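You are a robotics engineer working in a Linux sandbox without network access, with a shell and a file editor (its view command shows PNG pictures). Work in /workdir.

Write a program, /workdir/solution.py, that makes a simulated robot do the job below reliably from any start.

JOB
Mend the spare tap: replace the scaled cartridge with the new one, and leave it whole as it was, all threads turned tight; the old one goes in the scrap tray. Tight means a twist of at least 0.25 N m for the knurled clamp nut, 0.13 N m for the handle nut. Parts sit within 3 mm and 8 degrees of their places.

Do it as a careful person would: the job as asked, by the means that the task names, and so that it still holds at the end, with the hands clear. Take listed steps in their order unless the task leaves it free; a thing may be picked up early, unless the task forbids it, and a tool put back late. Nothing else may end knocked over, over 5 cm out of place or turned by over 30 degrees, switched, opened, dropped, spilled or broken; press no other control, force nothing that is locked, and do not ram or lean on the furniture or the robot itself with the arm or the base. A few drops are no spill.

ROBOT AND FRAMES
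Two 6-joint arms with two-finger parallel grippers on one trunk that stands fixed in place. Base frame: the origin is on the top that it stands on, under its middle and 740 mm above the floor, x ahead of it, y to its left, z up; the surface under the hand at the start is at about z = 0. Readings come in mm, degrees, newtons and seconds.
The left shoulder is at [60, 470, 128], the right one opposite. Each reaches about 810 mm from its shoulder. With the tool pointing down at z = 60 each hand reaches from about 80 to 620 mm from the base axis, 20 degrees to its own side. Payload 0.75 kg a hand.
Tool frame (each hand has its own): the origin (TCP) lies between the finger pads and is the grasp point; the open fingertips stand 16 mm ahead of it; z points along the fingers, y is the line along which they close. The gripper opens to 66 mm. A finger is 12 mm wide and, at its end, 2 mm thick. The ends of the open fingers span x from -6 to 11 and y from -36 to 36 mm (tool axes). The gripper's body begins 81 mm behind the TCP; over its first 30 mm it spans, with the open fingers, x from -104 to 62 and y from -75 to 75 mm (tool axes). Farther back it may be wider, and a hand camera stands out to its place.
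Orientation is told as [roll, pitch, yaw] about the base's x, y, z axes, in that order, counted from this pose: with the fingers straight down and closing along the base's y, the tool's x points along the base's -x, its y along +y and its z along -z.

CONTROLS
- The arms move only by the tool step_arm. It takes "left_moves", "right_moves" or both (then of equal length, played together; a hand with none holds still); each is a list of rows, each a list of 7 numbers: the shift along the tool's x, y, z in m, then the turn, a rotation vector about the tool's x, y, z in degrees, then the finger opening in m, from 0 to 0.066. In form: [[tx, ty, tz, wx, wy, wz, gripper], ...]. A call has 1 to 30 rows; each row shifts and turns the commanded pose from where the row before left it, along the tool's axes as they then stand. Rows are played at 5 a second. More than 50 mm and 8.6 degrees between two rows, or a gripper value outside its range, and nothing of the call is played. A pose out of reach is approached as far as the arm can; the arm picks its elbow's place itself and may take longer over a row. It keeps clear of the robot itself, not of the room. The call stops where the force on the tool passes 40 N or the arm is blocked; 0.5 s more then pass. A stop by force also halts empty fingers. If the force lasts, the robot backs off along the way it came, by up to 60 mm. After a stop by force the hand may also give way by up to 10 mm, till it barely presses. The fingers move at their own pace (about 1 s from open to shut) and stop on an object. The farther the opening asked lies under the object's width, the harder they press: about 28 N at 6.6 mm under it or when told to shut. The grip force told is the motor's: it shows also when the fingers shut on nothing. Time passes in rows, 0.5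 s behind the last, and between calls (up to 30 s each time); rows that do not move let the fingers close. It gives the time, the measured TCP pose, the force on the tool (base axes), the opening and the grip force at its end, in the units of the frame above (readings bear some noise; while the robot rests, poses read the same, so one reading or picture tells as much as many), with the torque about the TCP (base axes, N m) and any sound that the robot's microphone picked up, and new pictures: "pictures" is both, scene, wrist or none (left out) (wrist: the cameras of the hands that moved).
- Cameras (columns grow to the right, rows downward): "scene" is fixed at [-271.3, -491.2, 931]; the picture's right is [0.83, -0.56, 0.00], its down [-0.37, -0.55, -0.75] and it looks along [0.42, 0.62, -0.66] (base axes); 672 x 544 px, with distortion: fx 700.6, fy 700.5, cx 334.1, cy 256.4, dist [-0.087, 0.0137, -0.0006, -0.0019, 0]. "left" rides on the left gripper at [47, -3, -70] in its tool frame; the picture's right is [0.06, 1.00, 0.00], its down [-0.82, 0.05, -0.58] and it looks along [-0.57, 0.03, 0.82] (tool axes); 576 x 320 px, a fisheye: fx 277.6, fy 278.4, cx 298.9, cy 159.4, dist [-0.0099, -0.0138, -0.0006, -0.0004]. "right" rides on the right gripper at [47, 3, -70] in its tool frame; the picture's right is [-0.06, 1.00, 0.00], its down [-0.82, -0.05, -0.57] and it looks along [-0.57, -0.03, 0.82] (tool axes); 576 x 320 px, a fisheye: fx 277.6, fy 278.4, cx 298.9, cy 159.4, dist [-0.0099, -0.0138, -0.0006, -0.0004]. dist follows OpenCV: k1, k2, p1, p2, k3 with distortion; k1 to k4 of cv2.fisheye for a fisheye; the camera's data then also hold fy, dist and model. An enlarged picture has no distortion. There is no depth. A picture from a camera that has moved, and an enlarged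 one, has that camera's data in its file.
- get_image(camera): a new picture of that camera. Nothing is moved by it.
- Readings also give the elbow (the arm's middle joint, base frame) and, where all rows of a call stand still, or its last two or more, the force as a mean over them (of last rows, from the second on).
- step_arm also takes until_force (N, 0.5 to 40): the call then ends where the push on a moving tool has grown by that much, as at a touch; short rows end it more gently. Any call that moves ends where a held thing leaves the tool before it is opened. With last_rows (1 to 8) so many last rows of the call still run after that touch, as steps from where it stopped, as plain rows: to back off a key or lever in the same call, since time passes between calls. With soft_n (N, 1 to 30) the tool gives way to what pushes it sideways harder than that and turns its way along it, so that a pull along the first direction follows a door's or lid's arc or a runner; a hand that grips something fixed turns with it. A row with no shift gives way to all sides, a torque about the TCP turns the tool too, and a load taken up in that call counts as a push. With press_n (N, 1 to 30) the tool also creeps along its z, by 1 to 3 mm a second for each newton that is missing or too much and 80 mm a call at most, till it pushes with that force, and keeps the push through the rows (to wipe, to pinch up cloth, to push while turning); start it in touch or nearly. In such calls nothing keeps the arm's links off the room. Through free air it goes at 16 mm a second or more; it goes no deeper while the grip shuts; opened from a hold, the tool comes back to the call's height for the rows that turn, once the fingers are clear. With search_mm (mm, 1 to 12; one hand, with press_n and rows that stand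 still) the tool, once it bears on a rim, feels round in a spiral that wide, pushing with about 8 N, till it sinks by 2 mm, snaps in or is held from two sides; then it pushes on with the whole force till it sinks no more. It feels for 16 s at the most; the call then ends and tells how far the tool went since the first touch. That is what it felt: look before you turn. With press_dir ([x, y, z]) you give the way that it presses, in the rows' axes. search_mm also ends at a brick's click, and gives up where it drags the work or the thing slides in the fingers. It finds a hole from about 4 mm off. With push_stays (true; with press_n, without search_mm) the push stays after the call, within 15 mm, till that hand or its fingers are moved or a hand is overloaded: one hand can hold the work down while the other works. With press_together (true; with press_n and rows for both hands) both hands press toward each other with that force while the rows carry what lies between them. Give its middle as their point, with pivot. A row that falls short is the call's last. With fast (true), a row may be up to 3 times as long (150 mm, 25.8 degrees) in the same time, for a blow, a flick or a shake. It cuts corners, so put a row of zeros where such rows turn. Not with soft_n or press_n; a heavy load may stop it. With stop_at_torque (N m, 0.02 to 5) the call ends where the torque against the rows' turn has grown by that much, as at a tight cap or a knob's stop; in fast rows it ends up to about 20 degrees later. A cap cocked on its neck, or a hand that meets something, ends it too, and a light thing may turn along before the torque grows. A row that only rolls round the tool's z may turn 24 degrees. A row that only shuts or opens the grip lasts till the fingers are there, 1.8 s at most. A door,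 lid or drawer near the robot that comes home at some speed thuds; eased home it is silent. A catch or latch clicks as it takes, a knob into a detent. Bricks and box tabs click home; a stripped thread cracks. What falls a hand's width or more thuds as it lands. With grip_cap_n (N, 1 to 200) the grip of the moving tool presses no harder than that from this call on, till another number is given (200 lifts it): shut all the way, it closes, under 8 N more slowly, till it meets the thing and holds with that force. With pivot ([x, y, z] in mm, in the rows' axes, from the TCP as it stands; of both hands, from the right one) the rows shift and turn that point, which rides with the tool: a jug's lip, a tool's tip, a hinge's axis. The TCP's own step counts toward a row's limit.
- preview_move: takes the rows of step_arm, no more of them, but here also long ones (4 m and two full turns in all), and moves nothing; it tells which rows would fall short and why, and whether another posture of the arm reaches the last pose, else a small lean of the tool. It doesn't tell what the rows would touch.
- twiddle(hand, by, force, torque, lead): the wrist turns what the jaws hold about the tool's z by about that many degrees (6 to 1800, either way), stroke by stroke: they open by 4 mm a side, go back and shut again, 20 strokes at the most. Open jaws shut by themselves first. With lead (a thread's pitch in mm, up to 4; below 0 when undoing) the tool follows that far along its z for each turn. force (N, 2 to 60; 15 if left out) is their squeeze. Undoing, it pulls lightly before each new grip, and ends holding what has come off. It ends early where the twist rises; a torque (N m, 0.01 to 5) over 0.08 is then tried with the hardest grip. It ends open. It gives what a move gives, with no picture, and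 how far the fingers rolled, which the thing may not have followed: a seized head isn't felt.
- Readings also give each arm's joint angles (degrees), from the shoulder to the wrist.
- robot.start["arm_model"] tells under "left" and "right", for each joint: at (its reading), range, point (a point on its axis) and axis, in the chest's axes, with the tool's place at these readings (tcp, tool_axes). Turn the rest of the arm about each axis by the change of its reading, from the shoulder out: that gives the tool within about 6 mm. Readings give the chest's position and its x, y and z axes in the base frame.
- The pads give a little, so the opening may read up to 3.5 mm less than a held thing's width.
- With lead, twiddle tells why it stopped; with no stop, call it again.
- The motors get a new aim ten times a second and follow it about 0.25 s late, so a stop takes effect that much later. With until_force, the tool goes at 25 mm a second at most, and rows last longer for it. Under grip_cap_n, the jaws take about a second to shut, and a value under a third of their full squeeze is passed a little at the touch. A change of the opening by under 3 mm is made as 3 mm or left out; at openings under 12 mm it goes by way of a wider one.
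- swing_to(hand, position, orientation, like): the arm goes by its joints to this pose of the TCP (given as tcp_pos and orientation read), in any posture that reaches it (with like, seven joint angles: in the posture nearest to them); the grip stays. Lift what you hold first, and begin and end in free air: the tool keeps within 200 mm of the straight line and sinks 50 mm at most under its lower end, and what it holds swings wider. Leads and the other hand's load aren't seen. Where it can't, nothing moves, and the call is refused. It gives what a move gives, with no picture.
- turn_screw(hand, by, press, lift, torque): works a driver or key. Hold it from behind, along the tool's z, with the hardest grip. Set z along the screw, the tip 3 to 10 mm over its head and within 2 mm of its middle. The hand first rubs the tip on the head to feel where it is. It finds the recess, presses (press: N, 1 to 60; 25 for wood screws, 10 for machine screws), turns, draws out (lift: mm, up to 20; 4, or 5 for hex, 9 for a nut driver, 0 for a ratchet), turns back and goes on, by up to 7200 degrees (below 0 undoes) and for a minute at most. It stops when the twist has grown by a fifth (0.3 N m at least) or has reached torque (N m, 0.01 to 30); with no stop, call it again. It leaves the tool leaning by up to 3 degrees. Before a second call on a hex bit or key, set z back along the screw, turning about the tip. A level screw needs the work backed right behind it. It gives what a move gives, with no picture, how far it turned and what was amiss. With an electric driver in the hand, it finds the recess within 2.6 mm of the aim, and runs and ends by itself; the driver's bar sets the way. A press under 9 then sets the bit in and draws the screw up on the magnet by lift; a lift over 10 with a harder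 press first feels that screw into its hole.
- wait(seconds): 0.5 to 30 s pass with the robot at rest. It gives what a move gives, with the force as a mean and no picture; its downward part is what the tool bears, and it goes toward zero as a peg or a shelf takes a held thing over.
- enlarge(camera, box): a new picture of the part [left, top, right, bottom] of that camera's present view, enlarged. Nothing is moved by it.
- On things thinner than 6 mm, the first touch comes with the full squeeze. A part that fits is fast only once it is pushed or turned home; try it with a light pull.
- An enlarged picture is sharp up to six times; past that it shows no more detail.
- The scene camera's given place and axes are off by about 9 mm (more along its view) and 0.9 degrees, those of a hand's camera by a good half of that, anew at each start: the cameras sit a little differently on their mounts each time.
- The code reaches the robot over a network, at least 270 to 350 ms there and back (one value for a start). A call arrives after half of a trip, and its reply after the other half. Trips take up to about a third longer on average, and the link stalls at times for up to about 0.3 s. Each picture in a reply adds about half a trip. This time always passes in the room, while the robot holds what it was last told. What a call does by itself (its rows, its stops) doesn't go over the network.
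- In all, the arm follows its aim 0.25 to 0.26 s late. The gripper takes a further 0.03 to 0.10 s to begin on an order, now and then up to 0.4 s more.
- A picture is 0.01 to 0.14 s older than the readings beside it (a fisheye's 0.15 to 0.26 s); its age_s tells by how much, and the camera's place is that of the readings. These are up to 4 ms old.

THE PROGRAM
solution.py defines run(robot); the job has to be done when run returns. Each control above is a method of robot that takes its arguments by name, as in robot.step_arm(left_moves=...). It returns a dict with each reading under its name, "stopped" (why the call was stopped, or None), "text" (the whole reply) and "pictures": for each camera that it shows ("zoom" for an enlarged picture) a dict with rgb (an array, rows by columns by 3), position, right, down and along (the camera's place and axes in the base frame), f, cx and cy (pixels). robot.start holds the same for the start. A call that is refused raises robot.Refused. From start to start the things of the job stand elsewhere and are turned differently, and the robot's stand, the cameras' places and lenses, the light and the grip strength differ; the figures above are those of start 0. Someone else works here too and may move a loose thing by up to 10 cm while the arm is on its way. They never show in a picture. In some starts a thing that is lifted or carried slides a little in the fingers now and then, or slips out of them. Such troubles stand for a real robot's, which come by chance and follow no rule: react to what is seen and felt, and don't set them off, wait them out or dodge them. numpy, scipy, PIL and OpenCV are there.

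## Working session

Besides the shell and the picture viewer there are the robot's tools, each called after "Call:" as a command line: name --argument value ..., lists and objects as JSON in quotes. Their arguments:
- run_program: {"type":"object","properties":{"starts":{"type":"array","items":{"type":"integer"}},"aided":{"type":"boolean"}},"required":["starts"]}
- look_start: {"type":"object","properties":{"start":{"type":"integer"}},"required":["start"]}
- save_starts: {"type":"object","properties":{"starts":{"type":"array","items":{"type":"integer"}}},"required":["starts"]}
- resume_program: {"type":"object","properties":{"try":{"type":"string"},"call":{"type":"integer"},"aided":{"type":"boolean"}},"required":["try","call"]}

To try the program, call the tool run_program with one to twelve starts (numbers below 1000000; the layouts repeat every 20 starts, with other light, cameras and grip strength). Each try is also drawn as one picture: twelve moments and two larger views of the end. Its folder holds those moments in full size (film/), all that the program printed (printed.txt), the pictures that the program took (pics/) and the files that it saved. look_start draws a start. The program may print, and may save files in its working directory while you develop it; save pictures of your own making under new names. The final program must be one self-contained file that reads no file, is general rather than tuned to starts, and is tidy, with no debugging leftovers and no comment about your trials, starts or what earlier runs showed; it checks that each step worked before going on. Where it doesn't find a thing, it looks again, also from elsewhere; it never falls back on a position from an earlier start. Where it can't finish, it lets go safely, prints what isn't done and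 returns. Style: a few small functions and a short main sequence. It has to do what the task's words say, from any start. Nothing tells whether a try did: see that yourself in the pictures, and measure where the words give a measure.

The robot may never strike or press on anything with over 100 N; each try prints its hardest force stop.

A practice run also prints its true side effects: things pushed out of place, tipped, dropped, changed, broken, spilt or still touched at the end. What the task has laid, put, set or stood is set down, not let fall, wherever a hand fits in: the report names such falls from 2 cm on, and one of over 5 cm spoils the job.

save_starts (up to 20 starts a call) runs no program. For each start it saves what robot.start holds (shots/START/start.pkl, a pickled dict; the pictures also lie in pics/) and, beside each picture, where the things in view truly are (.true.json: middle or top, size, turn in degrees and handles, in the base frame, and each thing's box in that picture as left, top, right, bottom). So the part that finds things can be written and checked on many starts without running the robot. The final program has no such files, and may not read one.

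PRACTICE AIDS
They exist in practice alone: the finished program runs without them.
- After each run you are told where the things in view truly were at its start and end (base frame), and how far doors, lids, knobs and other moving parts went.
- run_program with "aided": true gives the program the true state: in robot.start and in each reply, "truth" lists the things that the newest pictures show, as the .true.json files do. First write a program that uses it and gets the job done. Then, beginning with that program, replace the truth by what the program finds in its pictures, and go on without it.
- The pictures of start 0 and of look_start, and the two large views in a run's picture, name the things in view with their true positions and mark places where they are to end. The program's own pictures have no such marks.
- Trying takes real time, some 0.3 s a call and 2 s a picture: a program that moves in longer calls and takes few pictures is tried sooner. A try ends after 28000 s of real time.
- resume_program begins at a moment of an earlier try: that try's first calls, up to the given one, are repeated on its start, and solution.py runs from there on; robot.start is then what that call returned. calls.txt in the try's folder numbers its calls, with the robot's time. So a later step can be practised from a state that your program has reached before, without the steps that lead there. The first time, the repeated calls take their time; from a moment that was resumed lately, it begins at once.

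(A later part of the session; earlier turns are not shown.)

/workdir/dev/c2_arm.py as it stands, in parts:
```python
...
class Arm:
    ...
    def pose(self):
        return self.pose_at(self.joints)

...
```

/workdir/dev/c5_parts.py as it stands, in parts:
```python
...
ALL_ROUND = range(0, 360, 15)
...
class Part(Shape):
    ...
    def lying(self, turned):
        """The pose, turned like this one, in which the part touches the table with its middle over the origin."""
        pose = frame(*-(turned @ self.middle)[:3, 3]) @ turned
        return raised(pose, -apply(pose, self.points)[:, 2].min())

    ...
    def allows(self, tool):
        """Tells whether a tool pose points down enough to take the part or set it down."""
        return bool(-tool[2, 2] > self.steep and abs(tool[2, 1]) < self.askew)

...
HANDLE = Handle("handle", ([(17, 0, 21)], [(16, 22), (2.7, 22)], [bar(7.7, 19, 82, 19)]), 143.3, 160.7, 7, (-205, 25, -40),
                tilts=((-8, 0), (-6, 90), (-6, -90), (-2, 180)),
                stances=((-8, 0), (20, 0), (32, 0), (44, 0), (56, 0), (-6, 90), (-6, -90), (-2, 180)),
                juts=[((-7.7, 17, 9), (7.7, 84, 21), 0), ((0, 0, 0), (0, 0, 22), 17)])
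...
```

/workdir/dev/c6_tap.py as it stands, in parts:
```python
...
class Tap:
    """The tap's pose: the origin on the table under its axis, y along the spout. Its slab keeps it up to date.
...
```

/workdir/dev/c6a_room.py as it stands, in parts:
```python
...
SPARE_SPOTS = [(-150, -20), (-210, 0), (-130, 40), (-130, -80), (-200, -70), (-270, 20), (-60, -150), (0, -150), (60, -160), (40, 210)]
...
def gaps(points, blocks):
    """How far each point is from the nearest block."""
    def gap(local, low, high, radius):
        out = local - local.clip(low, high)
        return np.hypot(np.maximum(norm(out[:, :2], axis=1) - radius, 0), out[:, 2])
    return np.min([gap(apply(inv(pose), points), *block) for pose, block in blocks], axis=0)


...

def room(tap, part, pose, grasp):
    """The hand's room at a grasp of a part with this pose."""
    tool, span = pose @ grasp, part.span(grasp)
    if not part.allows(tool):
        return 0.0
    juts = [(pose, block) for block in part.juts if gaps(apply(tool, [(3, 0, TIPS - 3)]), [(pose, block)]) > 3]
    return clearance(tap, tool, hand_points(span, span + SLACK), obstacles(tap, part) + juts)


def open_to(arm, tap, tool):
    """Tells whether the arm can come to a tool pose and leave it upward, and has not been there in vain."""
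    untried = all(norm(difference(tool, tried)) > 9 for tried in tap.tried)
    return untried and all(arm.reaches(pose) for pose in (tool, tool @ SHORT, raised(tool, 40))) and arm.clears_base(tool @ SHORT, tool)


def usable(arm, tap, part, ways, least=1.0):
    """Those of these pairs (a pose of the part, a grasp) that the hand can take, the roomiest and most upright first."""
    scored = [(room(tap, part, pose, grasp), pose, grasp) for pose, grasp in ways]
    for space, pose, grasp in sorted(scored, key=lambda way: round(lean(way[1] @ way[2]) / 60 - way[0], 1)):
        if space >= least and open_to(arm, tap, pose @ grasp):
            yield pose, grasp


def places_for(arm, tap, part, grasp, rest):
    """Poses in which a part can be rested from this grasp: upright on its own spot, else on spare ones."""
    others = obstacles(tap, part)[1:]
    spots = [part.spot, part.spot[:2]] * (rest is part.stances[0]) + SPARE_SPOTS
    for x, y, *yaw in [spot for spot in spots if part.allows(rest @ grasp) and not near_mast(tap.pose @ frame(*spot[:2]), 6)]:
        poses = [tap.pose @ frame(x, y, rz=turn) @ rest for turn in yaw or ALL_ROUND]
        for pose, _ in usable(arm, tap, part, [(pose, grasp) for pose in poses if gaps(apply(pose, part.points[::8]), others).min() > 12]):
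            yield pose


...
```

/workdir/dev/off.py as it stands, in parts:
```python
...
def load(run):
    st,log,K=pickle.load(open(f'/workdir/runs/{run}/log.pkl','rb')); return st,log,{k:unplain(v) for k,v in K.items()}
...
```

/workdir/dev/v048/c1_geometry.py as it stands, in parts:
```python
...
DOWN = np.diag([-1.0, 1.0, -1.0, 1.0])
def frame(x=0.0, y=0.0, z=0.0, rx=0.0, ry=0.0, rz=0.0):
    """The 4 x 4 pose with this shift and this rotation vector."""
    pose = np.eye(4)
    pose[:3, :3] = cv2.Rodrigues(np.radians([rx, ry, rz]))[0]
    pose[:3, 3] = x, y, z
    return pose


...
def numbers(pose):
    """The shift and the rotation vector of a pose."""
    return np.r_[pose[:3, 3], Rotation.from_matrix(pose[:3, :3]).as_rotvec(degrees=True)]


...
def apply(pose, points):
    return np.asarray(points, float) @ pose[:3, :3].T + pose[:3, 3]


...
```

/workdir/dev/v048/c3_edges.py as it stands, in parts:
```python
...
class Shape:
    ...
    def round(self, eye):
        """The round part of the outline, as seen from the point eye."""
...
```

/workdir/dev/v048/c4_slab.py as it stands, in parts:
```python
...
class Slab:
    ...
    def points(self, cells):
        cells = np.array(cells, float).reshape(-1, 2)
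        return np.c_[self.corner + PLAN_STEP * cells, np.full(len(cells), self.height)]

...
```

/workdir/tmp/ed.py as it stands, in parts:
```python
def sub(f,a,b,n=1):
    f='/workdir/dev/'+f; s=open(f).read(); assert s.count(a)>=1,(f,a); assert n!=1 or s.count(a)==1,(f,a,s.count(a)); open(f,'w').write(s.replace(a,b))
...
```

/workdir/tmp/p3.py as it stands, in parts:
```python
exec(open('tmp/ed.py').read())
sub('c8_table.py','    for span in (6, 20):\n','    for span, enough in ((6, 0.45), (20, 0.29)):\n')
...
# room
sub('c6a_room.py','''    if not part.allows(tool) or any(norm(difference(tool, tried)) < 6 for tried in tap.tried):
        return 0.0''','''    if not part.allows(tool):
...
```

```bash
cd /workdir; cat > tmp/w1.py <<'E'
__name__='x'; exec(open('tmp/b1.py').read())
def state(run,tag):
    S=pickle.load(open(f'runs/{run}/state_{tag}.pkl','rb')); cb=a.clears_base
    a.__dict__.update(S['arm']); a.clears_base=cb
    tap=Tap.__new__(Tap); tap.arm=a; tap.drift,tap.on_slab,V,tap.tray,tap.strays,tap.grey=S['tap']; tap.tried=[]
    for k,v in S['parts'].items(): globals()[k].__dict__.update(v)
    return tap
E
cat > tmp/w2.py <<'E'
exec(open('tmp/w1.py').read())
tap=state('051_start106','trouble2'); part=HANDLE; grasp=inv(part.held)
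print(numbers(grasp))
for rest in [*part.stances,part.lying(DOWN@part.held)]:
    t=rest@grasp; print(numbers(rest)[3:], 'down %.2f askew %.2f'%(-t[2,2],t[2,1]),part.allows(t), 'z',t[2,3].round(1))
    if part.allows(t):
        for sp in [part.spot]+SPARE_SPOTS[:6]:
            ps=[tap.pose@frame(*sp[:2],rz=u)@rest for u in ALL_ROUND]
            print('   ',sp,' '.join('%.1f%s'%(room(tap,part,p,grasp),'+' if open_to(a,tap,p@grasp) else '') for p in ps))
E
python tmp/w2.py
```

```text
[ -0.45  87.42   4.61  75.4  -75.02  66.46]
[-8.  0.  0.] down -0.00 askew -0.01 False z -5.2
[20.  0.  0.] down 0.47 askew -0.02 True z 40.0
    (-205, 25, -40) 0.0 0.0 0.0 0.0 0.0 0.0 0.0+ 0.0+ 0.0+ 0.0+ 0.0 0.0 0.0 0.0 0.0 0.0+ 0.0+ 0.0+ 0.0+ 0.0+ 0.0+ 0.0+ 0.0 0.0
    (-150, -20) 0.0 0.0 0.0 0.0+ 0.0+ 0.0+ 0.0+ 0.0+ 0.0+ 0.0+ 0.0 0.0 0.0 0.0 0.0 0.0 0.0 0.0+ 0.0+ 0.0+ 0.0+ 0.0+ 0.0+ 0.0
    (-210, 0) 0.0 0.0 0.0 0.0 0.0 0.0 0.0+ 0.0+ 0.0+ 0.0 0.0 0.0 0.0 0.0 0.0 0.0 0.0+ 0.0+ 0.0+ 0.0+ 0.0+ 0.0+ 0.0 0.0
    (-130, 40) 0.0 0.0 0.0 0.0 0.0 0.0+ 0.0+ 0.0+ 0.0+ 0.0+ 0.0+ 0.0 0.0 0.0 0.0 0.0 0.0+ 0.0+ 0.0+ 0.0+ 0.0+ 0.0+ 0.0+ 0.0
    (-130, -80) 0.0 0.0 0.0 0.0 0.0+ 0.0+ 0.0+ 0.0+ 0.0+ 0.0 0.0 0.0 0.0 0.0 0.0 0.0 0.0 0.0 0.0+ 0.0+ 0.0+ 0.0+ 0.0+ 0.0
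    (-200, -70) 0.0 0.0 0.0 0.0+ 0.0+ 0.0+ 0.0+ 0.0+ 0.0 0.0 0.0 0.0 0.0 0.0 0.0 0.0 0.0 0.0+ 0.0+ 0.0+ 0.0+ 0.0+ 0.0 0.0
    (-270, 20) 0.0 0.0 0.0 0.0 0.0 0.0 0.0 0.0+ 0.0+ 0.0 0.0 0.0 0.0 0.0 0.0 0.0+ 0.0+ 0.0+ 0.0+ 0.0+ 0.0+ 0.0+ 0.0 0.0
[32.  0.  0.] down 0.64 askew -0.02 True z 59.2
    (-205, 25, -40) 0.0 0.0 0.1 0.5 0.5 0.5+ 0.5+ 0.5+ 0.0+ 0.0+ 0.0+ 0.0+ 0.0 0.0+ 0.5+ 0.0+ 0.0+ 0.0+ 0.0+ 0.0+ 0.0+ 0.0+ 0.4 0.0
    (-150, -20) 0.3 0.4 0.5 0.5+ 0.5+ 0.5+ 0.2+ 0.0+ 0.0+ 0.0+ 0.0 0.0 0.0 0.0 0.1 0.5 0.0+ 0.0+ 0.0+ 0.0+ 0.0+ 0.0+ 0.0+ 0.5
    (-210, 0) 0.0 0.0 0.5 0.5 0.5 0.5+ 0.5+ 0.1+ 0.0+ 0.0+ 0.0 0.0 0.0 0.0 0.0+ 0.0+ 0.0+ 0.0+ 0.0+ 0.0+ 0.0+ 0.0+ 0.0 0.0
    (-130, 40) 0.0 0.0 0.0 0.0 0.5+ 0.5+ 0.5+ 0.5+ 0.0+ 0.0+ 0.0+ 0.0+ 0.3+ 0.3+ 0.0+ 0.0+ 0.0+ 0.0+ 0.0+ 0.0+ 0.0+ 0.0+ 0.0+ 0.3
    (-130, -80) 0.0 0.5 0.5 0.5+ 0.1+ 0.0+ 0.0+ 0.0+ 0.0+ 0.0 0.0 0.0 0.5 0.5 0.5 0.5 0.5 0.0+ 0.0+ 0.0+ 0.0+ 0.0+ 0.0+ 0.0+
    (-200, -70) 0.5 0.5 0.5+ 0.5+ 0.5+ 0.0+ 0.0+ 0.0+ 0.0+ 0.0 0.0 0.0 0.0 0.0 0.2 0.1 0.5+ 0.0+ 0.0+ 0.0+ 0.0+ 0.0+ 0.0+ 0.5
    (-270, 20) 0.0 0.1 0.5 0.5 0.5 0.5 0.5+ 0.5+ 0.5+ 0.0+ 0.0 0.0 0.0 0.0+ 0.0+ 0.0+ 0.5+ 0.1+ 0.4+ 0.0+ 0.5+ 0.5 0.0 0.0
[44.  0.  0.] down 0.79 askew -0.02 True z 75.8
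    (-205, 25, -40) 0.0 0.0 0.5 0.5 0.5+ 0.5+ 0.5+ 0.5+ 0.0+ 0.0+ 0.0+ 0.0+ 0.0+ 0.0+ 0.5+ 0.5+ 0.0+ 0.0+ 0.0+ 0.0+ 0.2+ 0.3 0.5 0.0
    (-150, -20) 0.5 0.5 0.5 0.5 0.5+ 0.5+ 0.2+ 0.0+ 0.0+ 0.0+ 0.0+ 0.0+ 0.0+ 0.5+ 0.5+ 0.5+ 0.0+ 0.0+ 0.0+ 0.0+ 0.0+ 0.0+ 0.0+ 0.5
    (-210, 0) 0.5 0.5 0.5 0.5+ 0.5+ 0.5+ 0.5+ 0.1+ 0.0+ 0.0+ 0.0+ 0.0+ 0.0+ 0.0+ 0.0+ 0.5+ 0.1+ 0.0+ 0.0+ 0.0+ 0.2+ 0.5+ 0.5 0.5
    (-130, 40) 0.0 0.0 0.0 0.2 0.5 0.5+ 0.5+ 0.5+ 0.0+ 0.0+ 0.0+ 0.0+ 0.5+ 0.5+ 0.0+ 0.0+ 0.0+ 0.0+ 0.0+ 0.0+ 0.0+ 0.0+ 0.0+ 0.5
    (-130, -80) 0.5 0.5 0.5+ 0.5+ 0.2+ 0.0+ 0.0+ 0.0+ 0.0+ 0.0+ 0.0 0.0 0.5 0.5 0.5 0.5 0.5+ 0.5+ 0.0+ 0.0+ 0.0+ 0.0+ 0.0+ 0.2+
    (-200, -70) 0.5 0.5 0.5+ 0.5+ 0.5+ 0.0+ 0.0+ 0.0+ 0.0+ 0.0+ 0.0 0.0 0.0 0.0 0.0 0.5+ 0.5+ 0.5+ 0.0+ 0.0+ 0.0+ 0.0+ 0.5+ 0.5
    (-270, 20) 0.3 0.5 0.5 0.5 0.5 0.5+ 0.5+ 0.5+ 0.5+ 0.0+ 0.0+ 0.0+ 0.0+ 0.0+ 0.0+ 0.0+ 0.5+ 0.5+ 0.5+ 0.5+ 0.5+ 0.5 0.0 0.5
[56.  0.  0.] down 0.90 askew -0.02 True z 89.1
    (-205, 25, -40) 0.5 0.5 0.5 0.5 0.5+ 0.5+ 0.5+ 0.5+ 0.0+ 0.0+ 0.0+ 0.0+ 0.0+ 0.0+ 0.5+ 0.5+ 0.0+ 0.5+ 0.5+ 0.0+ 0.5+ 0.5 0.5 0.5
    (-150, -20) 0.5 0.5 0.5 0.5 0.5+ 0.5+ 0.3+ 0.0+ 0.0+ 0.0+ 0.0+ 0.0+ 0.0+ 0.5+ 0.5+ 0.5+ 0.0+ 0.0+ 0.0+ 0.0+ 0.0+ 0.0+ 0.5+ 0.5
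    (-210, 0) 0.5 0.5 0.5 0.5+ 0.5+ 0.5+ 0.5+ 0.3+ 0.0+ 0.0+ 0.0+ 0.0+ 0.0+ 0.0+ 0.0+ 0.5+ 0.5+ 0.5+ 0.5+ 0.5+ 0.5+ 0.5 0.5 0.5
    (-130, 40) 0.5 0.5 0.5 0.5 0.5 0.5+ 0.5+ 0.5+ 0.0+ 0.0+ 0.1+ 0.0+ 0.5+ 0.5+ 0.0+ 0.0+ 0.0+ 0.0+ 0.0+ 0.0+ 0.5+ 0.5+ 0.5 0.5
    (-130, -80) 0.5+ 0.5+ 0.5+ 0.5+ 0.3+ 0.0+ 0.0+ 0.0+ 0.0+ 0.0+ 0.0+ 0.0+ 0.5+ 0.5+ 0.5+ 0.5+ 0.5+ 0.5+ 0.0+ 0.0+ 0.0+ 0.0+ 0.0+ 0.5+
    (-200, -70) 0.5 0.5+ 0.5+ 0.5+ 0.0+ 0.0+ 0.0+ 0.0+ 0.0+ 0.0+ 0.0+ 0.0+ 0.0+ 0.0+ 0.0+ 0.1+ 0.5+ 0.5+ 0.5+ 0.5+ 0.5+ 0.5+ 0.5+ 0.5+
    (-270, 20) 0.5 0.5 0.5 0.5+ 0.5+ 0.5+ 0.5+ 0.5+ 0.5+ 0.0+ 0.0+ 0.0+ 0.0+ 0.0+ 0.0+ 0.0+ 0.5+ 0.5+ 0.5+ 0.5+ 0.5 0.5 0.5 0.5
[-4.71 89.91 -4.71] down -0.09 askew 1.00 False z 8.3
[ -4.71 -89.91   4.71] down -0.12 askew -0.99 False z 7.4
[ -0.   179.97  -3.14] down -0.17 askew 0.01 False z 14.9
[ 64.37 -62.67 -73.03] down 1.00 askew 0.00 True z 104.1
    (-205, 25, -40) 0.5+ 0.5+ 0.5+ 0.5+ 0.5+ 0.5+ 0.5 0.5+ 0.5+ 0.5+ 0.5+ 0.5+ 0.5+ 0.5+ 0.5+ 0.5+ 0.5+ 0.5+ 0.5+ 0.5+ 0.5+ 0.5+ 0.5+ 0.5+
    (-150, -20) 0.5+ 0.5+ 0.5+ 0.5+ 0.5+ 0.5+ 0.5+ 0.5 0.5+ 0.5+ 0.5+ 0.5+ 0.5+ 0.3+ 0.5+ 0.5+ 0.5+ 0.5+ 0.5+ 0.5+ 0.5+ 0.5+ 0.5+ 0.5+
    (-210, 0) 0.5+ 0.5+ 0.5+ 0.5+ 0.5+ 0.5+ 0.5 0.5+ 0.5+ 0.5+ 0.5+ 0.5+ 0.5+ 0.5+ 0.0+ 0.0+ 0.5+ 0.5+ 0.1+ 0.0+ 0.5+ 0.5+ 0.5+ 0.5+
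    (-130, 40) 0.5+ 0.5+ 0.5+ 0.5+ 0.5+ 0.5+ 0.5+ 0.5 0.5+ 0.5+ 0.5+ 0.5+ 0.5+ 0.5+ 0.5+ 0.5+ 0.5+ 0.5+ 0.5+ 0.5+ 0.5+ 0.5+ 0.5+ 0.5+
    (-130, -80) 0.5+ 0.5+ 0.5+ 0.5+ 0.5+ 0.5+ 0.5+ 0.5 0.5+ 0.5+ 0.5+ 0.0+ 0.0+ 0.1+ 0.3+ 0.0+ 0.0+ 0.4+ 0.5+ 0.5+ 0.5+ 0.5+ 0.5+ 0.5+
    (-200, -70) 0.0+ 0.4+ 0.5+ 0.5+ 0.5+ 0.5+ 0.0 0.0+ 0.0+ 0.0+ 0.0+ 0.0+ 0.0+ 0.0+ 0.0+ 0.0+ 0.0+ 0.0+ 0.0+ 0.0+ 0.0+ 0.0+ 0.0+ 0.0+
    (-270, 20) 0.5+ 0.5+ 0.5+ 0.5+ 0.5+ 0.5 0.5+ 0.5+ 0.5+ 0.5+ 0.5+ 0.5+ 0.5+ 0.5+ 0.5+ 0.5+ 0.0+ 0.5+ 0.5+ 0.5+ 0.0+ 0.5+ 0.5+ 0.5+
```

```bash
cd /workdir; cat tmp/ed.py; cat > tmp/p4.py <<'E'
exec(open('tmp/ed.py').read())
sub('c6a_room','''def room(tap, part, pose, grasp):
    """The hand's room at a grasp of a part with this pose."""
''','''def room(tap, part, pose, grasp, taken=False):
    """The hand's room at a grasp of a part with this pose; till the part is taken, its own juts count."""
''')
sub('c6a_room','''for block in part.juts if gaps(''','''for block in part.juts if not taken and gaps(''')
sub('c6a_room','''def usable(arm, tap, part, ways, least=1.0):''','''def usable(arm, tap, part, ways, least=1.0, taken=False):''')
sub('c6a_room','''room(tap, part, pose, grasp), pose, grasp) for''','''room(tap, part, pose, grasp, taken), pose, grasp) for''')
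sub('c6a_room','''        for pose, _ in usable(arm, tap, part, [(pose, grasp) for pose in poses if gaps(apply(pose, part.points[::8]), others).min() > 12]):
            yield pose
''','''        ways = [(pose, grasp) for pose in poses if gaps(apply(pose, part.points[::8]), others).min() > 12]
        yield from (pose for pose, _ in usable(arm, tap, part, ways, taken=True))
''')
E
python tmp/p4.py; python tmp/b1.py | cut -c1-170 | tail -8; timeout 300 python tmp/b2.py HANDLE 25 3 | tail -3
```

```text
def sub(f,a,b,n=1):
    f='/workdir/dev/'+f; s=open(f).read(); assert s.count(a)>=1,(f,a); assert n!=1 or s.count(a)==1,(f,a,s.count(a)); open(f,'w').write(s.replace(a,b))
def between(f,a,b,new):
    f='/workdir/dev/'+f; s=open(f).read(); i=s.index(a); j=s.index(b,i) if b else len(s); open(f,'w').write(s[:i]+new+s[j:])
12 (-205,25,y-40)r1.7/j133 (-130,40,y105)r2.5/j-91 ['ok'] 0.2s
13 (-205,25,y-40)r2.5/j133 (-135,15,y-15)r2.5/j150 ['L0>(-125,-50,y0)s5'] 5.6s
14 (-205,25,y-40)r2.5/j133 (-135,15,y-15)r2.5/j148 ['L0>(-125,-50,y0)s6'] 4.5s
15 (-205,25,y-40)r2.5/j133 (-135,15,y-15)r2.5/j150 ['ok'] 0.1s
16 (-205,25,y-40)r2.5/j133 (-135,15,y-15)r2.5/j148 ['L0>(-125,-50,y0)s6'] 4.0s
17 (-205,25,y-40)r2.5/j133 (-135,15,y-15)r2.5/j150 ['ok'] 0.1s
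18 (-205,25,y-40)r2.5/j133 (-135,15,y-15)r2.5/j150 ['L15>(-125,-50,y0)s5', 'L15>(-125,-50,y105)s5', 'L15>(-125,-50,y90)s5'] 5.0s
19 (-205,25,y-40)r2.5/j133 (-135,15,y-15)r2.1/j150 ['L0>(-125,-50,y0)s5'] 6.2s
19 rest 2      (-77,-141,y-35) L6/6>90(-150,-20) L31h/58>32(-150,-20) take 4s
11 rest 2      (-132,-53,y-130) L31/31>90(-150,-20) L6h/59>32(-150,-20) take 6s
[((0, False, 'take'), 8), ((0, True, 'take'), 1), ((1, False, 'take'), 5), ((2, False, 'take'), 6), ((2, True, 'take'), 3), ((3, False, 'take'), 2)]Traceback (most recent call last):
  File "/workdir/tmp/p4.py", line 2, in <module>
    sub('c6a_room','''def room(tap, part, pose, grasp):
    ~~~^^^^^^^^^^^^^^^^^^^^^^^^^^^^^^^^^^^^^^^^^^^^^^^^
        """The hand's room at a grasp of a part with this pose."""
        ^^^^^^^^^^^^^^^^^^^^^^^^^^^^^^^^^^^^^^^^^^^^^^^^^^^^^^^^^^
    ''','''def room(tap, part, pose, grasp, taken=False):
    ^^^^^^^^^^^^^^^^^^^^^^^^^^^^^^^^^^^^^^^^^^^^^^^^^^^^^
        """The hand's room at a grasp of a part with this pose; till the part is taken, its own juts count."""
        ^^^^^^^^^^^^^^^^^^^^^^^^^^^^^^^^^^^^^^^^^^^^^^^^^^^^^^^^^^^^^^^^^^^^^^^^^^^^^^^^^^^^^^^^^^^^^^^^^^^^^^
    ''')
    ^^^^
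  File "<string>", line 2, in sub
FileNotFoundError: [Errno 2] No such file or directory: '/workdir/dev/c6a_room'
```

```bash
cd /workdir; sed -i "s/'c6a_room'/'c6a_room.py'/" tmp/p4.py; python tmp/p4.py; python tmp/b1.py | cut -c1-170 | tail -4; timeout 300 python tmp/b2.py HANDLE 25 3 | tail -1; sh dev/mk.sh e10
```

```text
16 (-205,25,y-40)r2.5/j133 (-135,15,y-15)r2.5/j148 ['L0>(-125,-50,y0)s6'] 3.9s
17 (-205,25,y-40)r2.5/j133 (-135,15,y-15)r2.5/j150 ['ok'] 0.1s
18 (-205,25,y-40)r2.5/j133 (-135,15,y-15)r2.5/j150 ['L15>(-125,-50,y0)s5', 'L15>(-125,-50,y105)s5', 'L15>(-125,-50,y90)s5'] 4.0s
19 (-205,25,y-40)r2.5/j133 (-135,15,y-15)r2.1/j150 ['L0>(-125,-50,y0)s5'] 5.4s
[((0, False, 'take'), 8), ((0, True, 'take'), 1), ((1, False, 'take'), 5), ((2, False, 'take'), 6), ((2, True, 'take'), 3), ((3, False, 'take'), 2)]
```

Call:
run_program --starts '[120,121,122,123,124,125,126,127,128,129,130,131]'

```text
start 120: the program ran to its end; ended at 1504 s after 865 calls; force stops 0; side effects: none; picture: runs/052_start120/film.png
truly, at the start (base frame, mm): new cartridge middle [69.0, 69.0, 41.0], turned -1.0 degrees; tap handle middle [270.0, 237.0, 154.0], turned -180.0 degrees; dome cover middle [270.0, 202.0, 117.0], turned 180.0 degrees; handle nut middle [270.0, 203.0, 174.0], turned -180.0 degrees; scrap top [287.0, -13.0, 4.0], turned 125.0 degrees; spare tap body middle [270.0, 243.0, 58.0], turned 180.0 degrees; water filter base middle [270.0, -518.0, 34.0], turned -90.0 degrees; housing seal middle [405.0, -427.0, 19.0], turned -90.0 degrees; housing seal middle [405.0, -517.0, 19.0], turned -90.0 degrees; sediment cartridge middle [305.0, -282.0, 50.0], turned -90.0 degrees; seal rest middle [405.0, -517.0, 8.0], turned -90.0 degrees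; carbon cartridge middle [205.0, -282.0, 50.0], turned -90.0 degrees; mineral cartridge middle [405.0, -282.0, 50.0], turned -90.0 degrees; housing seal middle [405.0, -607.0, 19.0], turned -90.0 degrees; leaflet middle [576.0, -517.0, 133.0], turned -90.0 degrees; leaflet middle [524.0, 92.0, 133.0], turned -97.0 degrees
truly, at the end (base frame, mm): tap handle middle [270.0, 237.0, 154.0], turned 180.0 degrees; dome cover middle [270.0, 202.0, 117.0], turned -180.0 degrees; handle nut middle [270.0, 202.0, 174.0], turned -41.0 degrees; scaled cartridge middle [289.0, -13.0, 45.0], turned 173.0 degrees; scrap top [288.0, -14.0, 4.0], turned 125.0 degrees; spare tap body middle [270.0, 243.0, 58.0], turned 180.0 degrees; water filter base middle [270.0, -518.0, 34.0], turned -90.0 degrees; housing seal middle [405.0, -427.0, 19.0], turned -90.0 degrees; housing seal middle [405.0, -517.0, 19.0], turned -90.0 degrees; sediment cartridge middle [305.0, -282.0, 50.0], turned -90.0 degrees; seal rest middle [405.0, -517.0, 8.0], turned -90.0 degrees; carbon cartridge middle [205.0, -282.0, 50.0], turned -90.0 degrees; mineral cartridge middle [405.0, -282.0, 50.0], turned -90.0 degrees; housing seal middle [405.0, -607.0, 19.0], turned -90.0 degrees; leaflet middle [524.0, 92.0, 133.0], turned -97.0 degrees; leaflet middle [576.0, -517.0, 133.0], turned -90.0 degrees

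start 121: the program ran to its end; ended at 1671 s after 939 calls; force stops 0; side effects: none; picture: runs/052_start121/film.png
truly, at the start (base frame, mm): new cartridge middle [110.0, 24.0, 41.0], turned -101.0 degrees; tap handle middle [270.0, 187.0, 154.0], turned -180.0 degrees; dome cover middle [270.0, 152.0, 117.0], turned 180.0 degrees; handle nut middle [270.0, 153.0, 174.0], turned -180.0 degrees; scrap top [343.0, -82.0, 4.0], turned -56.0 degrees; spare tap body middle [270.0, 193.0, 58.0], turned 180.0 degrees; sediment cartridge middle [305.0, -332.0, 50.0], turned -90.0 degrees; water filter base middle [270.0, -568.0, 34.0], turned -90.0 degrees; carbon cartridge middle [205.0, -332.0, 50.0], turned -90.0 degrees; mineral cartridge middle [405.0, -332.0, 50.0], turned -90.0 degrees; housing seal middle [405.0, -477.0, 19.0], turned -90.0 degrees; housing seal middle [405.0, -567.0, 19.0], turned -90.0 degrees; leaflet middle [555.0, 132.0, 133.0], turned -85.0 degrees; seal rest middle [405.0, -567.0, 8.0], turned -90.0 degrees; leaflet middle [576.0, -567.0, 133.0], turned -90.0 degrees; housing seal middle [405.0, -658.0, 19.0], turned -90.0 degrees
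truly, at the end (base frame, mm): tap handle middle [270.0, 187.0, 154.0], turned -180.0 degrees; dome cover middle [270.0, 152.0, 117.0], turned -180.0 degrees; handle nut middle [270.0, 152.0, 174.0], turned -14.0 degrees; scaled cartridge middle [339.0, -78.0, 45.0], turned 176.0 degrees; scrap top [343.0, -82.0, 4.0], turned -56.0 degrees; spare tap body middle [270.0, 193.0, 58.0], turned 180.0 degrees; sediment cartridge middle [305.0, -332.0, 50.0], turned -90.0 degrees; water filter base middle [270.0, -568.0, 34.0], turned -90.0 degrees; carbon cartridge middle [205.0, -332.0, 50.0], turned -90.0 degrees; mineral cartridge middle [405.0, -332.0, 50.0], turned -90.0 degrees; housing seal middle [405.0, -477.0, 19.0], turned -90.0 degrees; housing seal middle [405.0, -567.0, 19.0], turned -90.0 degrees; seal rest middle [405.0, -567.0, 8.0], turned -90.0 degrees; leaflet middle [555.0, 132.0, 133.0], turned -85.0 degrees; leaflet middle [576.0, -567.0, 133.0], turned -90.0 degrees; housing seal middle [405.0, -658.0, 19.0], turned -90.0 degrees

start 122: the program ran to its end; ended at 1551 s after 882 calls; force stops 0; side effects: none; picture: runs/052_start122/film.png
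truly, at the start (base frame, mm): new cartridge middle [136.0, 37.0, 41.0], turned -163.0 degrees; tap handle middle [320.0, 237.0, 154.0], turned -180.0 degrees; dome cover middle [320.0, 202.0, 117.0], turned 180.0 degrees; handle nut middle [320.0, 203.0, 174.0], turned -180.0 degrees; scrap top [327.0, -46.0, 4.0], turned -112.0 degrees; water filter base middle [320.0, -518.0, 34.0], turned -90.0 degrees; spare tap body middle [320.0, 243.0, 58.0], turned 180.0 degrees; carbon cartridge middle [255.0, -282.0, 50.0], turned -90.0 degrees; sediment cartridge middle [355.0, -282.0, 50.0], turned -90.0 degrees; housing seal middle [455.0, -427.0, 19.0], turned -90.0 degrees; housing seal middle [455.0, -517.0, 19.0], turned -90.0 degrees; seal rest middle [455.0, -517.0, 8.0], turned -90.0 degrees; mineral cartridge middle [455.0, -282.0, 50.0], turned -90.0 degrees; housing seal middle [455.0, -607.0, 19.0], turned -90.0 degrees; leaflet middle [626.0, -517.0, 133.0], turned -90.0 degrees; leaflet middle [607.0, 255.0, 133.0], turned -89.0 degrees
truly, at the end (base frame, mm): tap handle middle [321.0, 237.0, 154.0], turned 179.0 degrees; dome cover middle [320.0, 203.0, 117.0], turned 180.0 degrees; handle nut middle [320.0, 203.0, 174.0], turned -28.0 degrees; scaled cartridge middle [324.0, -43.0, 45.0], turned 174.0 degrees; scrap top [327.0, -47.0, 4.0], turned -112.0 degrees; spare tap body middle [320.0, 243.0, 58.0], turned 180.0 degrees; water filter base middle [320.0, -518.0, 34.0], turned -90.0 degrees; carbon cartridge middle [255.0, -282.0, 50.0], turned -90.0 degrees; sediment cartridge middle [355.0, -282.0, 50.0], turned -90.0 degrees; housing seal middle [455.0, -427.0, 19.0], turned -90.0 degrees; housing seal middle [455.0, -517.0, 19.0],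 turned -90.0 degrees; seal rest middle [455.0, -517.0, 8.0], turned -90.0 degrees; mineral cartridge middle [455.0, -282.0, 50.0], turned -90.0 degrees; leaflet middle [607.0, 255.0, 133.0], turned -89.0 degrees; housing seal middle [455.0, -607.0, 19.0], turned -90.0 degrees; scrap tray middle [327.0, -47.0, 11.0], turned -112.0 degrees

start 123: the program ran to its end; ended at 1380 s after 777 calls; force stops 0; side effects: none; picture: runs/052_start123/film.png
truly, at the start (base frame, mm): new cartridge middle [224.0, -13.0, 41.0], turned -42.0 degrees; tap handle middle [270.0, 187.0, 154.0], turned -180.0 degrees; dome cover middle [270.0, 152.0, 117.0], turned 180.0 degrees; handle nut middle [270.0, 153.0, 174.0], turned -180.0 degrees; scrap top [361.0, -62.0, 4.0], turned -88.0 degrees; spare tap body middle [270.0, 193.0, 58.0], turned 180.0 degrees; sediment cartridge middle [305.0, -332.0, 50.0], turned -90.0 degrees; water filter base middle [270.0, -568.0, 34.0], turned -90.0 degrees; carbon cartridge middle [205.0, -332.0, 50.0], turned -90.0 degrees; housing seal middle [405.0, -477.0, 19.0], turned -90.0 degrees; mineral cartridge middle [405.0, -332.0, 50.0], turned -90.0 degrees; leaflet middle [549.0, 255.0, 133.0], turned -86.0 degrees; housing seal middle [405.0, -567.0, 19.0], turned -90.0 degrees; seal rest middle [405.0, -567.0, 8.0], turned -90.0 degrees; housing seal middle [405.0, -658.0, 19.0], turned -90.0 degrees; leaflet middle [576.0, -567.0, 133.0], turned -90.0 degrees
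truly, at the end (base frame, mm): tap handle middle [271.0, 187.0, 154.0], turned 179.0 degrees; dome cover middle [270.0, 153.0, 117.0], turned 180.0 degrees; handle nut middle [270.0, 153.0, 174.0], turned -33.0 degrees; scaled cartridge middle [360.0, -53.0, 45.0], turned 180.0 degrees; scrap top [361.0, -62.0, 4.0], turned -88.0 degrees; spare tap body middle [270.0, 193.0, 58.0], turned 180.0 degrees; sediment cartridge middle [305.0, -332.0, 50.0], turned -90.0 degrees; water filter base middle [270.0, -568.0, 34.0], turned -90.0 degrees; carbon cartridge middle [205.0, -332.0, 50.0], turned -90.0 degrees; housing seal middle [405.0, -477.0, 19.0], turned -90.0 degrees; mineral cartridge middle [405.0, -332.0, 50.0], turned -90.0 degrees; housing seal middle [405.0, -567.0, 19.0], turned -90.0 degrees; seal rest middle [405.0, -567.0, 8.0], turned -90.0 degrees; leaflet middle [549.0, 255.0, 133.0], turned -86.0 degrees; housing seal middle [405.0, -658.0, 19.0], turned -90.0 degrees; leaflet middle [576.0, -567.0, 133.0], turned -90.0 degrees

start 124: the program ran to its end; ended at 1569 s after 872 calls; force stops 0; side effects: none; picture: runs/052_start124/film.png
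truly, at the start (base frame, mm): new cartridge middle [154.0, 23.0, 41.0], turned -43.0 degrees; tap handle middle [270.0, 187.0, 154.0], turned -180.0 degrees; dome cover middle [270.0, 152.0, 117.0], turned 180.0 degrees; handle nut middle [270.0, 153.0, 174.0], turned -180.0 degrees; scrap top [299.0, -78.0, 4.0], turned 133.0 degrees; sediment cartridge middle [305.0, -332.0, 50.0], turned -90.0 degrees; spare tap body middle [270.0, 193.0, 58.0], turned 180.0 degrees; water filter base middle [270.0, -568.0, 34.0], turned -90.0 degrees; carbon cartridge middle [205.0, -332.0, 50.0], turned -90.0 degrees; mineral cartridge middle [405.0, -332.0, 50.0], turned -90.0 degrees; housing seal middle [405.0, -477.0, 19.0], turned -90.0 degrees; housing seal middle [405.0, -567.0, 19.0], turned -90.0 degrees; leaflet middle [539.0, 229.0, 133.0], turned -92.0 degrees; seal rest middle [405.0, -567.0, 8.0], turned -90.0 degrees; leaflet middle [576.0, -567.0, 133.0], turned -90.0 degrees; housing seal middle [405.0, -658.0, 19.0], turned -90.0 degrees
truly, at the end (base frame, mm): tap handle middle [271.0, 187.0, 154.0], turned 179.0 degrees; dome cover middle [270.0, 152.0, 117.0], turned -179.0 degrees; handle nut middle [270.0, 152.0, 174.0], turned -18.0 degrees; scaled cartridge middle [297.0, -76.0, 45.0], turned 174.0 degrees; scrap top [299.0, -79.0, 4.0], turned 133.0 degrees; spare tap body middle [270.0, 193.0, 58.0], turned 180.0 degrees; sediment cartridge middle [305.0, -332.0, 50.0], turned -90.0 degrees; water filter base middle [270.0, -568.0, 34.0], turned -90.0 degrees; carbon cartridge middle [205.0, -332.0, 50.0], turned -90.0 degrees; mineral cartridge middle [405.0, -332.0, 50.0], turned -90.0 degrees; housing seal middle [405.0, -477.0, 19.0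], turned -90.0 degrees; housing seal middle [405.0, -567.0, 19.0], turned -90.0 degrees; seal rest middle [405.0, -567.0, 8.0], turned -90.0 degrees; leaflet middle [539.0, 229.0, 133.0], turned -92.0 degrees; leaflet middle [576.0, -567.0, 133.0], turned -90.0 degrees; housing seal middle [405.0, -658.0, 19.0], turned -90.0 degrees

start 125: the program ran to its end; ended at 1480 s after 818 calls; force stops 0; side effects: none; picture: runs/052_start125/film.png
truly, at the start (base frame, mm): new cartridge middle [170.0, 42.0, 41.0], turned 70.0 degrees; tap handle middle [270.0, 237.0, 154.0], turned -180.0 degrees; dome cover middle [270.0, 202.0, 117.0], turned 180.0 degrees; handle nut middle [270.0, 203.0, 174.0], turned -180.0 degrees; scrap top [314.0, -1.0, 4.0], turned -40.0 degrees; water filter base middle [270.0, -518.0, 34.0], turned -90.0 degrees; housing seal middle [405.0, -427.0, 19.0], turned -90.0 degrees; housing seal middle [405.0, -517.0, 19.0], turned -90.0 degrees; sediment cartridge middle [305.0, -282.0, 50.0], turned -90.0 degrees; spare tap body middle [270.0, 243.0, 58.0], turned 180.0 degrees; seal rest middle [405.0, -517.0, 8.0], turned -90.0 degrees; leaflet middle [531.0, 283.0, 133.0], turned -89.0 degrees; carbon cartridge middle [205.0, -282.0, 50.0], turned -90.0 degrees; mineral cartridge middle [405.0, -282.0, 50.0], turned -90.0 degrees; housing seal middle [405.0, -607.0, 19.0], turned -90.0 degrees; leaflet middle [576.0, -517.0, 133.0], turned -90.0 degrees
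truly, at the end (base frame, mm): tap handle middle [271.0, 237.0, 154.0], turned 179.0 degrees; dome cover middle [270.0, 202.0, 117.0], turned 180.0 degrees; handle nut middle [270.0, 202.0, 174.0], turned -19.0 degrees; scaled cartridge middle [312.0, 0.0, 45.0], turned 178.0 degrees; scrap top [314.0, -2.0, 4.0], turned -40.0 degrees; spare tap body middle [270.0, 243.0, 58.0], turned 180.0 degrees; water filter base middle [270.0, -518.0, 34.0], turned -90.0 degrees; housing seal middle [405.0, -427.0, 19.0], turned -90.0 degrees; housing seal middle [405.0, -517.0, 19.0], turned -90.0 degrees; sediment cartridge middle [305.0, -282.0, 50.0], turned -90.0 degrees; seal rest middle [405.0, -517.0, 8.0], turned -90.0 degrees; carbon cartridge middle [205.0, -282.0, 50.0], turned -90.0 degrees; mineral cartridge middle [405.0, -282.0, 50.0], turned -90.0 degrees; leaflet middle [531.0, 283.0, 133.0], turned -89.0 degrees; housing seal middle [405.0, -607.0, 19.0], turned -90.0 degrees; leaflet middle [576.0, -517.0, 133.0], turned -90.0 degrees

start 126: the program ran to its end; ended at 1459 s after 804 calls; force stops 0; side effects: none; picture: runs/052_start126/film.png
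truly, at the start (base frame, mm): new cartridge middle [128.0, -53.0, 41.0], turned 131.0 degrees; tap handle middle [270.0, 187.0, 154.0], turned -180.0 degrees; dome cover middle [270.0, 152.0, 117.0], turned 180.0 degrees; handle nut middle [270.0, 153.0, 174.0], turned -180.0 degrees; scrap top [338.0, -22.0, 4.0], turned -85.0 degrees; sediment cartridge middle [305.0, -332.0, 50.0], turned -90.0 degrees; water filter base middle [270.0, -568.0, 34.0], turned -90.0 degrees; carbon cartridge middle [205.0, -332.0, 50.0], turned -90.0 degrees; housing seal middle [405.0, -477.0, 19.0], turned -90.0 degrees; mineral cartridge middle [405.0, -332.0, 50.0], turned -90.0 degrees; housing seal middle [405.0, -567.0, 19.0], turned -90.0 degrees; seal rest middle [405.0, -567.0, 8.0], turned -90.0 degrees; spare tap body middle [270.0, 193.0, 58.0], turned 180.0 degrees; leaflet middle [576.0, -567.0, 133.0], turned -90.0 degrees; housing seal middle [405.0, -658.0, 19.0], turned -90.0 degrees; flow knob middle [325.0, -253.0, 13.0], turned -90.0 degrees
truly, at the end (base frame, mm): tap handle middle [270.0, 187.0, 154.0], turned 180.0 degrees; dome cover middle [270.0, 152.0, 117.0], turned 180.0 degrees; handle nut middle [270.0, 152.0, 174.0], turned -17.0 degrees; scaled cartridge middle [337.0, -16.0, 45.0], turned 180.0 degrees; scrap top [338.0, -23.0, 4.0], turned -85.0 degrees; spare tap body middle [270.0, 193.0, 58.0], turned 180.0 degrees; sediment cartridge middle [305.0, -332.0, 50.0], turned -90.0 degrees; water filter base middle [270.0, -568.0, 34.0], turned -90.0 degrees; carbon cartridge middle [205.0, -332.0, 50.0], turned -90.0 degrees; housing seal middle [405.0, -477.0, 19.0], turned -90.0 degrees; mineral cartridge middle [405.0, -332.0, 50.0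], turned -90.0 degrees; housing seal middle [405.0, -567.0, 19.0], turned -90.0 degrees; seal rest middle [405.0, -567.0, 8.0], turned -90.0 degrees; leaflet middle [545.0, 161.0, 133.0], turned -82.0 degrees; scrap tray middle [338.0, -23.0, 11.0], turned -85.0 degrees; leaflet middle [576.0, -567.0, 133.0], turned -90.0 degrees

start 127: the program ran to its end; ended at 1446 s after 832 calls; force stops 0; side effects: none; picture: runs/052_start127/film.png
truly, at the start (base frame, mm): new cartridge middle [264.0, -24.0, 41.0], turned 81.0 degrees; tap handle middle [320.0, 187.0, 154.0], turned -180.0 degrees; dome cover middle [320.0, 152.0, 117.0], turned 180.0 degrees; handle nut middle [320.0, 153.0, 174.0], turned -180.0 degrees; scrap top [428.0, -22.0, 4.0], turned -104.0 degrees; carbon cartridge middle [255.0, -332.0, 50.0], turned -90.0 degrees; sediment cartridge middle [355.0, -332.0, 50.0], turned -90.0 degrees; water filter base middle [320.0, -568.0, 34.0], turned -90.0 degrees; spare tap body middle [320.0, 193.0, 58.0], turned 180.0 degrees; mineral cartridge middle [455.0, -332.0, 50.0], turned -90.0 degrees; housing seal middle [455.0, -477.0, 19.0], turned -90.0 degrees; housing seal middle [455.0, -567.0, 19.0], turned -90.0 degrees; seal rest middle [455.0, -567.0, 8.0], turned -90.0 degrees; leaflet middle [595.0, 281.0, 133.0], turned -86.0 degrees; inlet elbow middle [275.0, -244.0, 18.0], turned -90.0 degrees; flow knob middle [375.0, -253.0, 13.0], turned -90.0 degrees
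truly, at the end (base frame, mm): tap handle middle [320.0, 187.0, 154.0], turned 179.0 degrees; dome cover middle [320.0, 153.0, 117.0], turned 179.0 degrees; handle nut middle [320.0, 153.0, 174.0], turned -19.0 degrees; scaled cartridge middle [423.0, -12.0, 45.0], turned -173.0 degrees; scrap top [428.0, -23.0, 4.0], turned -104.0 degrees; spare tap body middle [320.0, 193.0, 58.0], turned 180.0 degrees; carbon cartridge middle [255.0, -332.0, 50.0], turned -90.0 degrees; sediment cartridge middle [355.0, -332.0, 50.0], turned -90.0 degrees; water filter base middle [320.0, -568.0, 34.0], turned -90.0 degrees; mineral cartridge middle [455.0, -332.0, 50.0], turned -90.0 degrees; housing seal middle [455.0, -477.0, 19.0], turned -90.0 degrees; housing seal middle [455.0, -567.0, 19.0], turned -90.0 degrees; seal rest middle [455.0, -567.0, 8.0], turned -90.0 degrees; scrap tray middle [428.0, -23.0, 11.0], turned -104.0 degrees; leaflet middle [595.0, 281.0, 133.0], turned -86.0 degrees; inlet elbow middle [275.0, -244.0, 18.0], turned -90.0 degrees

start 128: the program ran to its end; ended at 1467 s after 798 calls; force stops 0; side effects: none; picture: runs/052_start128/film.png
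truly, at the start (base frame, mm): new cartridge middle [340.0, 70.0, 41.0], turned -11.0 degrees; tap handle middle [270.0, 237.0, 154.0], turned -180.0 degrees; dome cover middle [270.0, 202.0, 117.0], turned 180.0 degrees; handle nut middle [270.0, 203.0, 174.0], turned -180.0 degrees; scrap top [304.0, -42.0, 4.0], turned -96.0 degrees; spare tap body middle [270.0, 243.0, 58.0], turned 180.0 degrees; water filter base middle [270.0, -518.0, 34.0], turned -90.0 degrees; housing seal middle [405.0, -427.0, 19.0], turned -90.0 degrees; housing seal middle [405.0, -517.0, 19.0], turned -90.0 degrees; sediment cartridge middle [305.0, -282.0, 50.0], turned -90.0 degrees; leaflet middle [561.0, 206.0, 133.0], turned -94.0 degrees; seal rest middle [405.0, -517.0, 8.0], turned -90.0 degrees; carbon cartridge middle [205.0, -282.0, 50.0], turned -90.0 degrees; mineral cartridge middle [405.0, -282.0, 50.0], turned -90.0 degrees; housing seal middle [405.0, -607.0, 19.0], turned -90.0 degrees; leaflet middle [576.0, -517.0, 133.0], turned -90.0 degrees
truly, at the end (base frame, mm): tap handle middle [271.0, 237.0, 154.0], turned 180.0 degrees; dome cover middle [270.0, 202.0, 117.0], turned 180.0 degrees; handle nut middle [270.0, 202.0, 174.0], turned -109.0 degrees; scaled cartridge middle [299.0, -35.0, 45.0], turned 176.0 degrees; scrap top [304.0, -42.0, 4.0], turned -96.0 degrees; spare tap body middle [270.0, 243.0, 58.0], turned 180.0 degrees; water filter base middle [270.0, -518.0, 34.0], turned -90.0 degrees; housing seal middle [405.0, -427.0, 19.0], turned -90.0 degrees; housing seal middle [405.0, -517.0, 19.0], turned -90.0 degrees; sediment cartridge middle [305.0, -282.0, 50.0], turned -90.0 degrees; seal rest middle [405.0, -517.0, 8.0], turned -90.0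 degrees; carbon cartridge middle [205.0, -282.0, 50.0], turned -90.0 degrees; mineral cartridge middle [405.0, -282.0, 50.0], turned -90.0 degrees; housing seal middle [405.0, -607.0, 19.0], turned -90.0 degrees; leaflet middle [561.0, 206.0, 133.0], turned -94.0 degrees; leaflet middle [576.0, -517.0, 133.0], turned -90.0 degrees

start 129: the program ran to its end; ended at 1393 s after 817 calls; force stops 0; side effects: none; picture: runs/052_start129/film.png
truly, at the start (base frame, mm): new cartridge middle [312.0, 60.0, 41.0], turned -24.0 degrees; tap handle middle [320.0, 237.0, 154.0], turned -180.0 degrees; dome cover middle [320.0, 202.0, 117.0], turned 180.0 degrees; handle nut middle [320.0, 203.0, 174.0], turned -180.0 degrees; scrap top [331.0, -80.0, 4.0], turned -99.0 degrees; water filter base middle [320.0, -518.0, 34.0], turned -90.0 degrees; spare tap body middle [320.0, 243.0, 58.0], turned 180.0 degrees; carbon cartridge middle [255.0, -282.0, 50.0], turned -90.0 degrees; sediment cartridge middle [355.0, -282.0, 50.0], turned -90.0 degrees; housing seal middle [455.0, -427.0, 19.0], turned -90.0 degrees; housing seal middle [455.0, -517.0, 19.0], turned -90.0 degrees; leaflet middle [547.0, 295.0, 133.0], turned -101.0 degrees; seal rest middle [455.0, -517.0, 8.0], turned -90.0 degrees; mineral cartridge middle [455.0, -282.0, 50.0], turned -90.0 degrees; housing seal middle [455.0, -607.0, 19.0], turned -90.0 degrees; leaflet middle [626.0, -517.0, 133.0], turned -90.0 degrees
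truly, at the end (base frame, mm): tap handle middle [321.0, 237.0, 154.0], turned 179.0 degrees; dome cover middle [320.0, 202.0, 117.0], turned -180.0 degrees; handle nut middle [320.0, 202.0, 174.0], turned -27.0 degrees; scaled cartridge middle [325.0, -70.0, 45.0], turned 175.0 degrees; scrap top [331.0, -81.0, 4.0], turned -99.0 degrees; spare tap body middle [320.0, 243.0, 58.0], turned 180.0 degrees; water filter base middle [320.0, -518.0, 34.0], turned -90.0 degrees; leaflet middle [547.0, 295.0, 133.0], turned -101.0 degrees; carbon cartridge middle [255.0, -282.0, 50.0], turned -90.0 degrees; sediment cartridge middle [355.0, -282.0, 50.0], turned -90.0 degrees; housing seal middle [455.0, -427.0, 19.0], turned -90.0 degrees; housing seal middle [455.0, -517.0, 19.0], turned -90.0 degrees; seal rest middle [455.0, -517.0, 8.0], turned -90.0 degrees; mineral cartridge middle [455.0, -282.0, 50.0], turned -90.0 degrees; housing seal middle [455.0, -607.0, 19.0], turned -90.0 degrees; leaflet middle [626.0, -517.0, 133.0], turned -90.0 degrees

start 130: the program ran to its end; ended at 1404 s after 781 calls; force stops 0; side effects: none; picture: runs/052_start130/film.png
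truly, at the start (base frame, mm): new cartridge middle [228.0, 84.0, 41.0], turned -152.0 degrees; tap handle middle [320.0, 237.0, 154.0], turned -180.0 degrees; dome cover middle [320.0, 202.0, 117.0], turned 180.0 degrees; handle nut middle [320.0, 203.0, 174.0], turned -180.0 degrees; scrap top [367.0, 1.0, 4.0], turned 32.0 degrees; water filter base middle [320.0, -518.0, 34.0], turned -90.0 degrees; spare tap body middle [320.0, 243.0, 58.0], turned 180.0 degrees; carbon cartridge middle [255.0, -282.0, 50.0], turned -90.0 degrees; sediment cartridge middle [355.0, -282.0, 50.0], turned -90.0 degrees; housing seal middle [455.0, -427.0, 19.0], turned -90.0 degrees; housing seal middle [455.0, -517.0, 19.0], turned -90.0 degrees; seal rest middle [455.0, -517.0, 8.0], turned -90.0 degrees; leaflet middle [572.0, 171.0, 133.0], turned -93.0 degrees; mineral cartridge middle [455.0, -282.0, 50.0], turned -90.0 degrees; housing seal middle [455.0, -607.0, 19.0], turned -90.0 degrees; leaflet middle [626.0, -517.0, 133.0], turned -90.0 degrees
truly, at the end (base frame, mm): tap handle middle [321.0, 237.0, 154.0], turned 179.0 degrees; dome cover middle [320.0, 202.0, 117.0], turned 180.0 degrees; handle nut middle [320.0, 202.0, 174.0], turned -28.0 degrees; scaled cartridge middle [368.0, 4.0, 45.0], turned -176.0 degrees; scrap top [367.0, 0.0, 4.0], turned 32.0 degrees; spare tap body middle [320.0, 243.0, 58.0], turned 180.0 degrees; water filter base middle [320.0, -518.0, 34.0], turned -90.0 degrees; carbon cartridge middle [255.0, -282.0, 50.0], turned -90.0 degrees; sediment cartridge middle [355.0, -282.0, 50.0], turned -90.0 degrees; leaflet middle [572.0, 171.0, 133.0], turned -93.0 degrees; housing seal middle [455.0, -427.0, 19.0], turned -90.0 degrees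; housing seal middle [455.0, -517.0, 19.0], turned -90.0 degrees; seal rest middle [455.0, -517.0, 8.0], turned -90.0 degrees; mineral cartridge middle [455.0, -282.0, 50.0], turned -90.0 degrees; housing seal middle [455.0, -607.0, 19.0], turned -90.0 degrees; scrap tray middle [367.0, 0.0, 11.0], turned 32.0 degrees

start 131: the program ran to its end; ended at 1571 s after 898 calls; force stops 0; side effects: none; picture: runs/052_start131/film.png
truly, at the start (base frame, mm): new cartridge middle [317.0, -165.0, 41.0], turned -58.0 degrees; tap handle middle [320.0, 187.0, 154.0], turned -180.0 degrees; dome cover middle [320.0, 152.0, 117.0], turned 180.0 degrees; handle nut middle [320.0, 153.0, 174.0], turned -180.0 degrees; scrap top [377.0, -1.0, 4.0], turned -89.0 degrees; spare tap body middle [320.0, 193.0, 58.0], turned 180.0 degrees; scrap tray middle [377.0, -1.0, 11.0], turned -89.0 degrees; small plastic tub middle [155.0, -187.0, 32.0], turned -85.0 degrees; inlet elbow middle [275.0, -244.0, 18.0], turned -90.0 degrees; flow knob middle [375.0, -253.0, 13.0], turned -90.0 degrees; carbon cartridge middle [255.0, -332.0, 50.0], turned -90.0 degrees; sediment cartridge middle [355.0, -332.0, 50.0], turned -90.0 degrees; leaflet middle [610.0, 75.0, 133.0], turned -85.0 degrees; mineral cartridge middle [455.0, -332.0, 50.0], turned -90.0 degrees
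truly, at the end (base frame, mm): tap handle middle [321.0, 187.0, 154.0], turned 179.0 degrees; dome cover middle [320.0, 152.0, 117.0], turned -180.0 degrees; handle nut middle [320.0, 152.0, 174.0], turned -27.0 degrees; scaled cartridge middle [371.0, 6.0, 45.0], turned -175.0 degrees; scrap top [378.0, -2.0, 4.0], turned -89.0 degrees; spare tap body middle [320.0, 193.0, 58.0], turned 180.0 degrees; carbon cartridge middle [255.0, -332.0, 50.0], turned -90.0 degrees; sediment cartridge middle [355.0, -332.0, 50.0], turned -90.0 degrees; water filter base middle [320.0, -568.0, 34.0], turned -90.0 degrees; housing seal middle [455.0, -477.0, 19.0], turned -90.0 degrees; mineral cartridge middle [455.0, -332.0, 50.0], turned -90.0 degrees; scrap tray middle [378.0, -2.0, 11.0], turned -89.0 degrees; housing seal middle [455.0, -567.0, 19.0], turned -90.0 degrees; seal rest middle [455.0, -567.0, 8.0], turned -90.0 degrees; leaflet middle [610.0, 75.0, 133.0], turned -85.0 degrees; inlet elbow middle [275.0, -244.0, 18.0], turned -90.0 degrees
```

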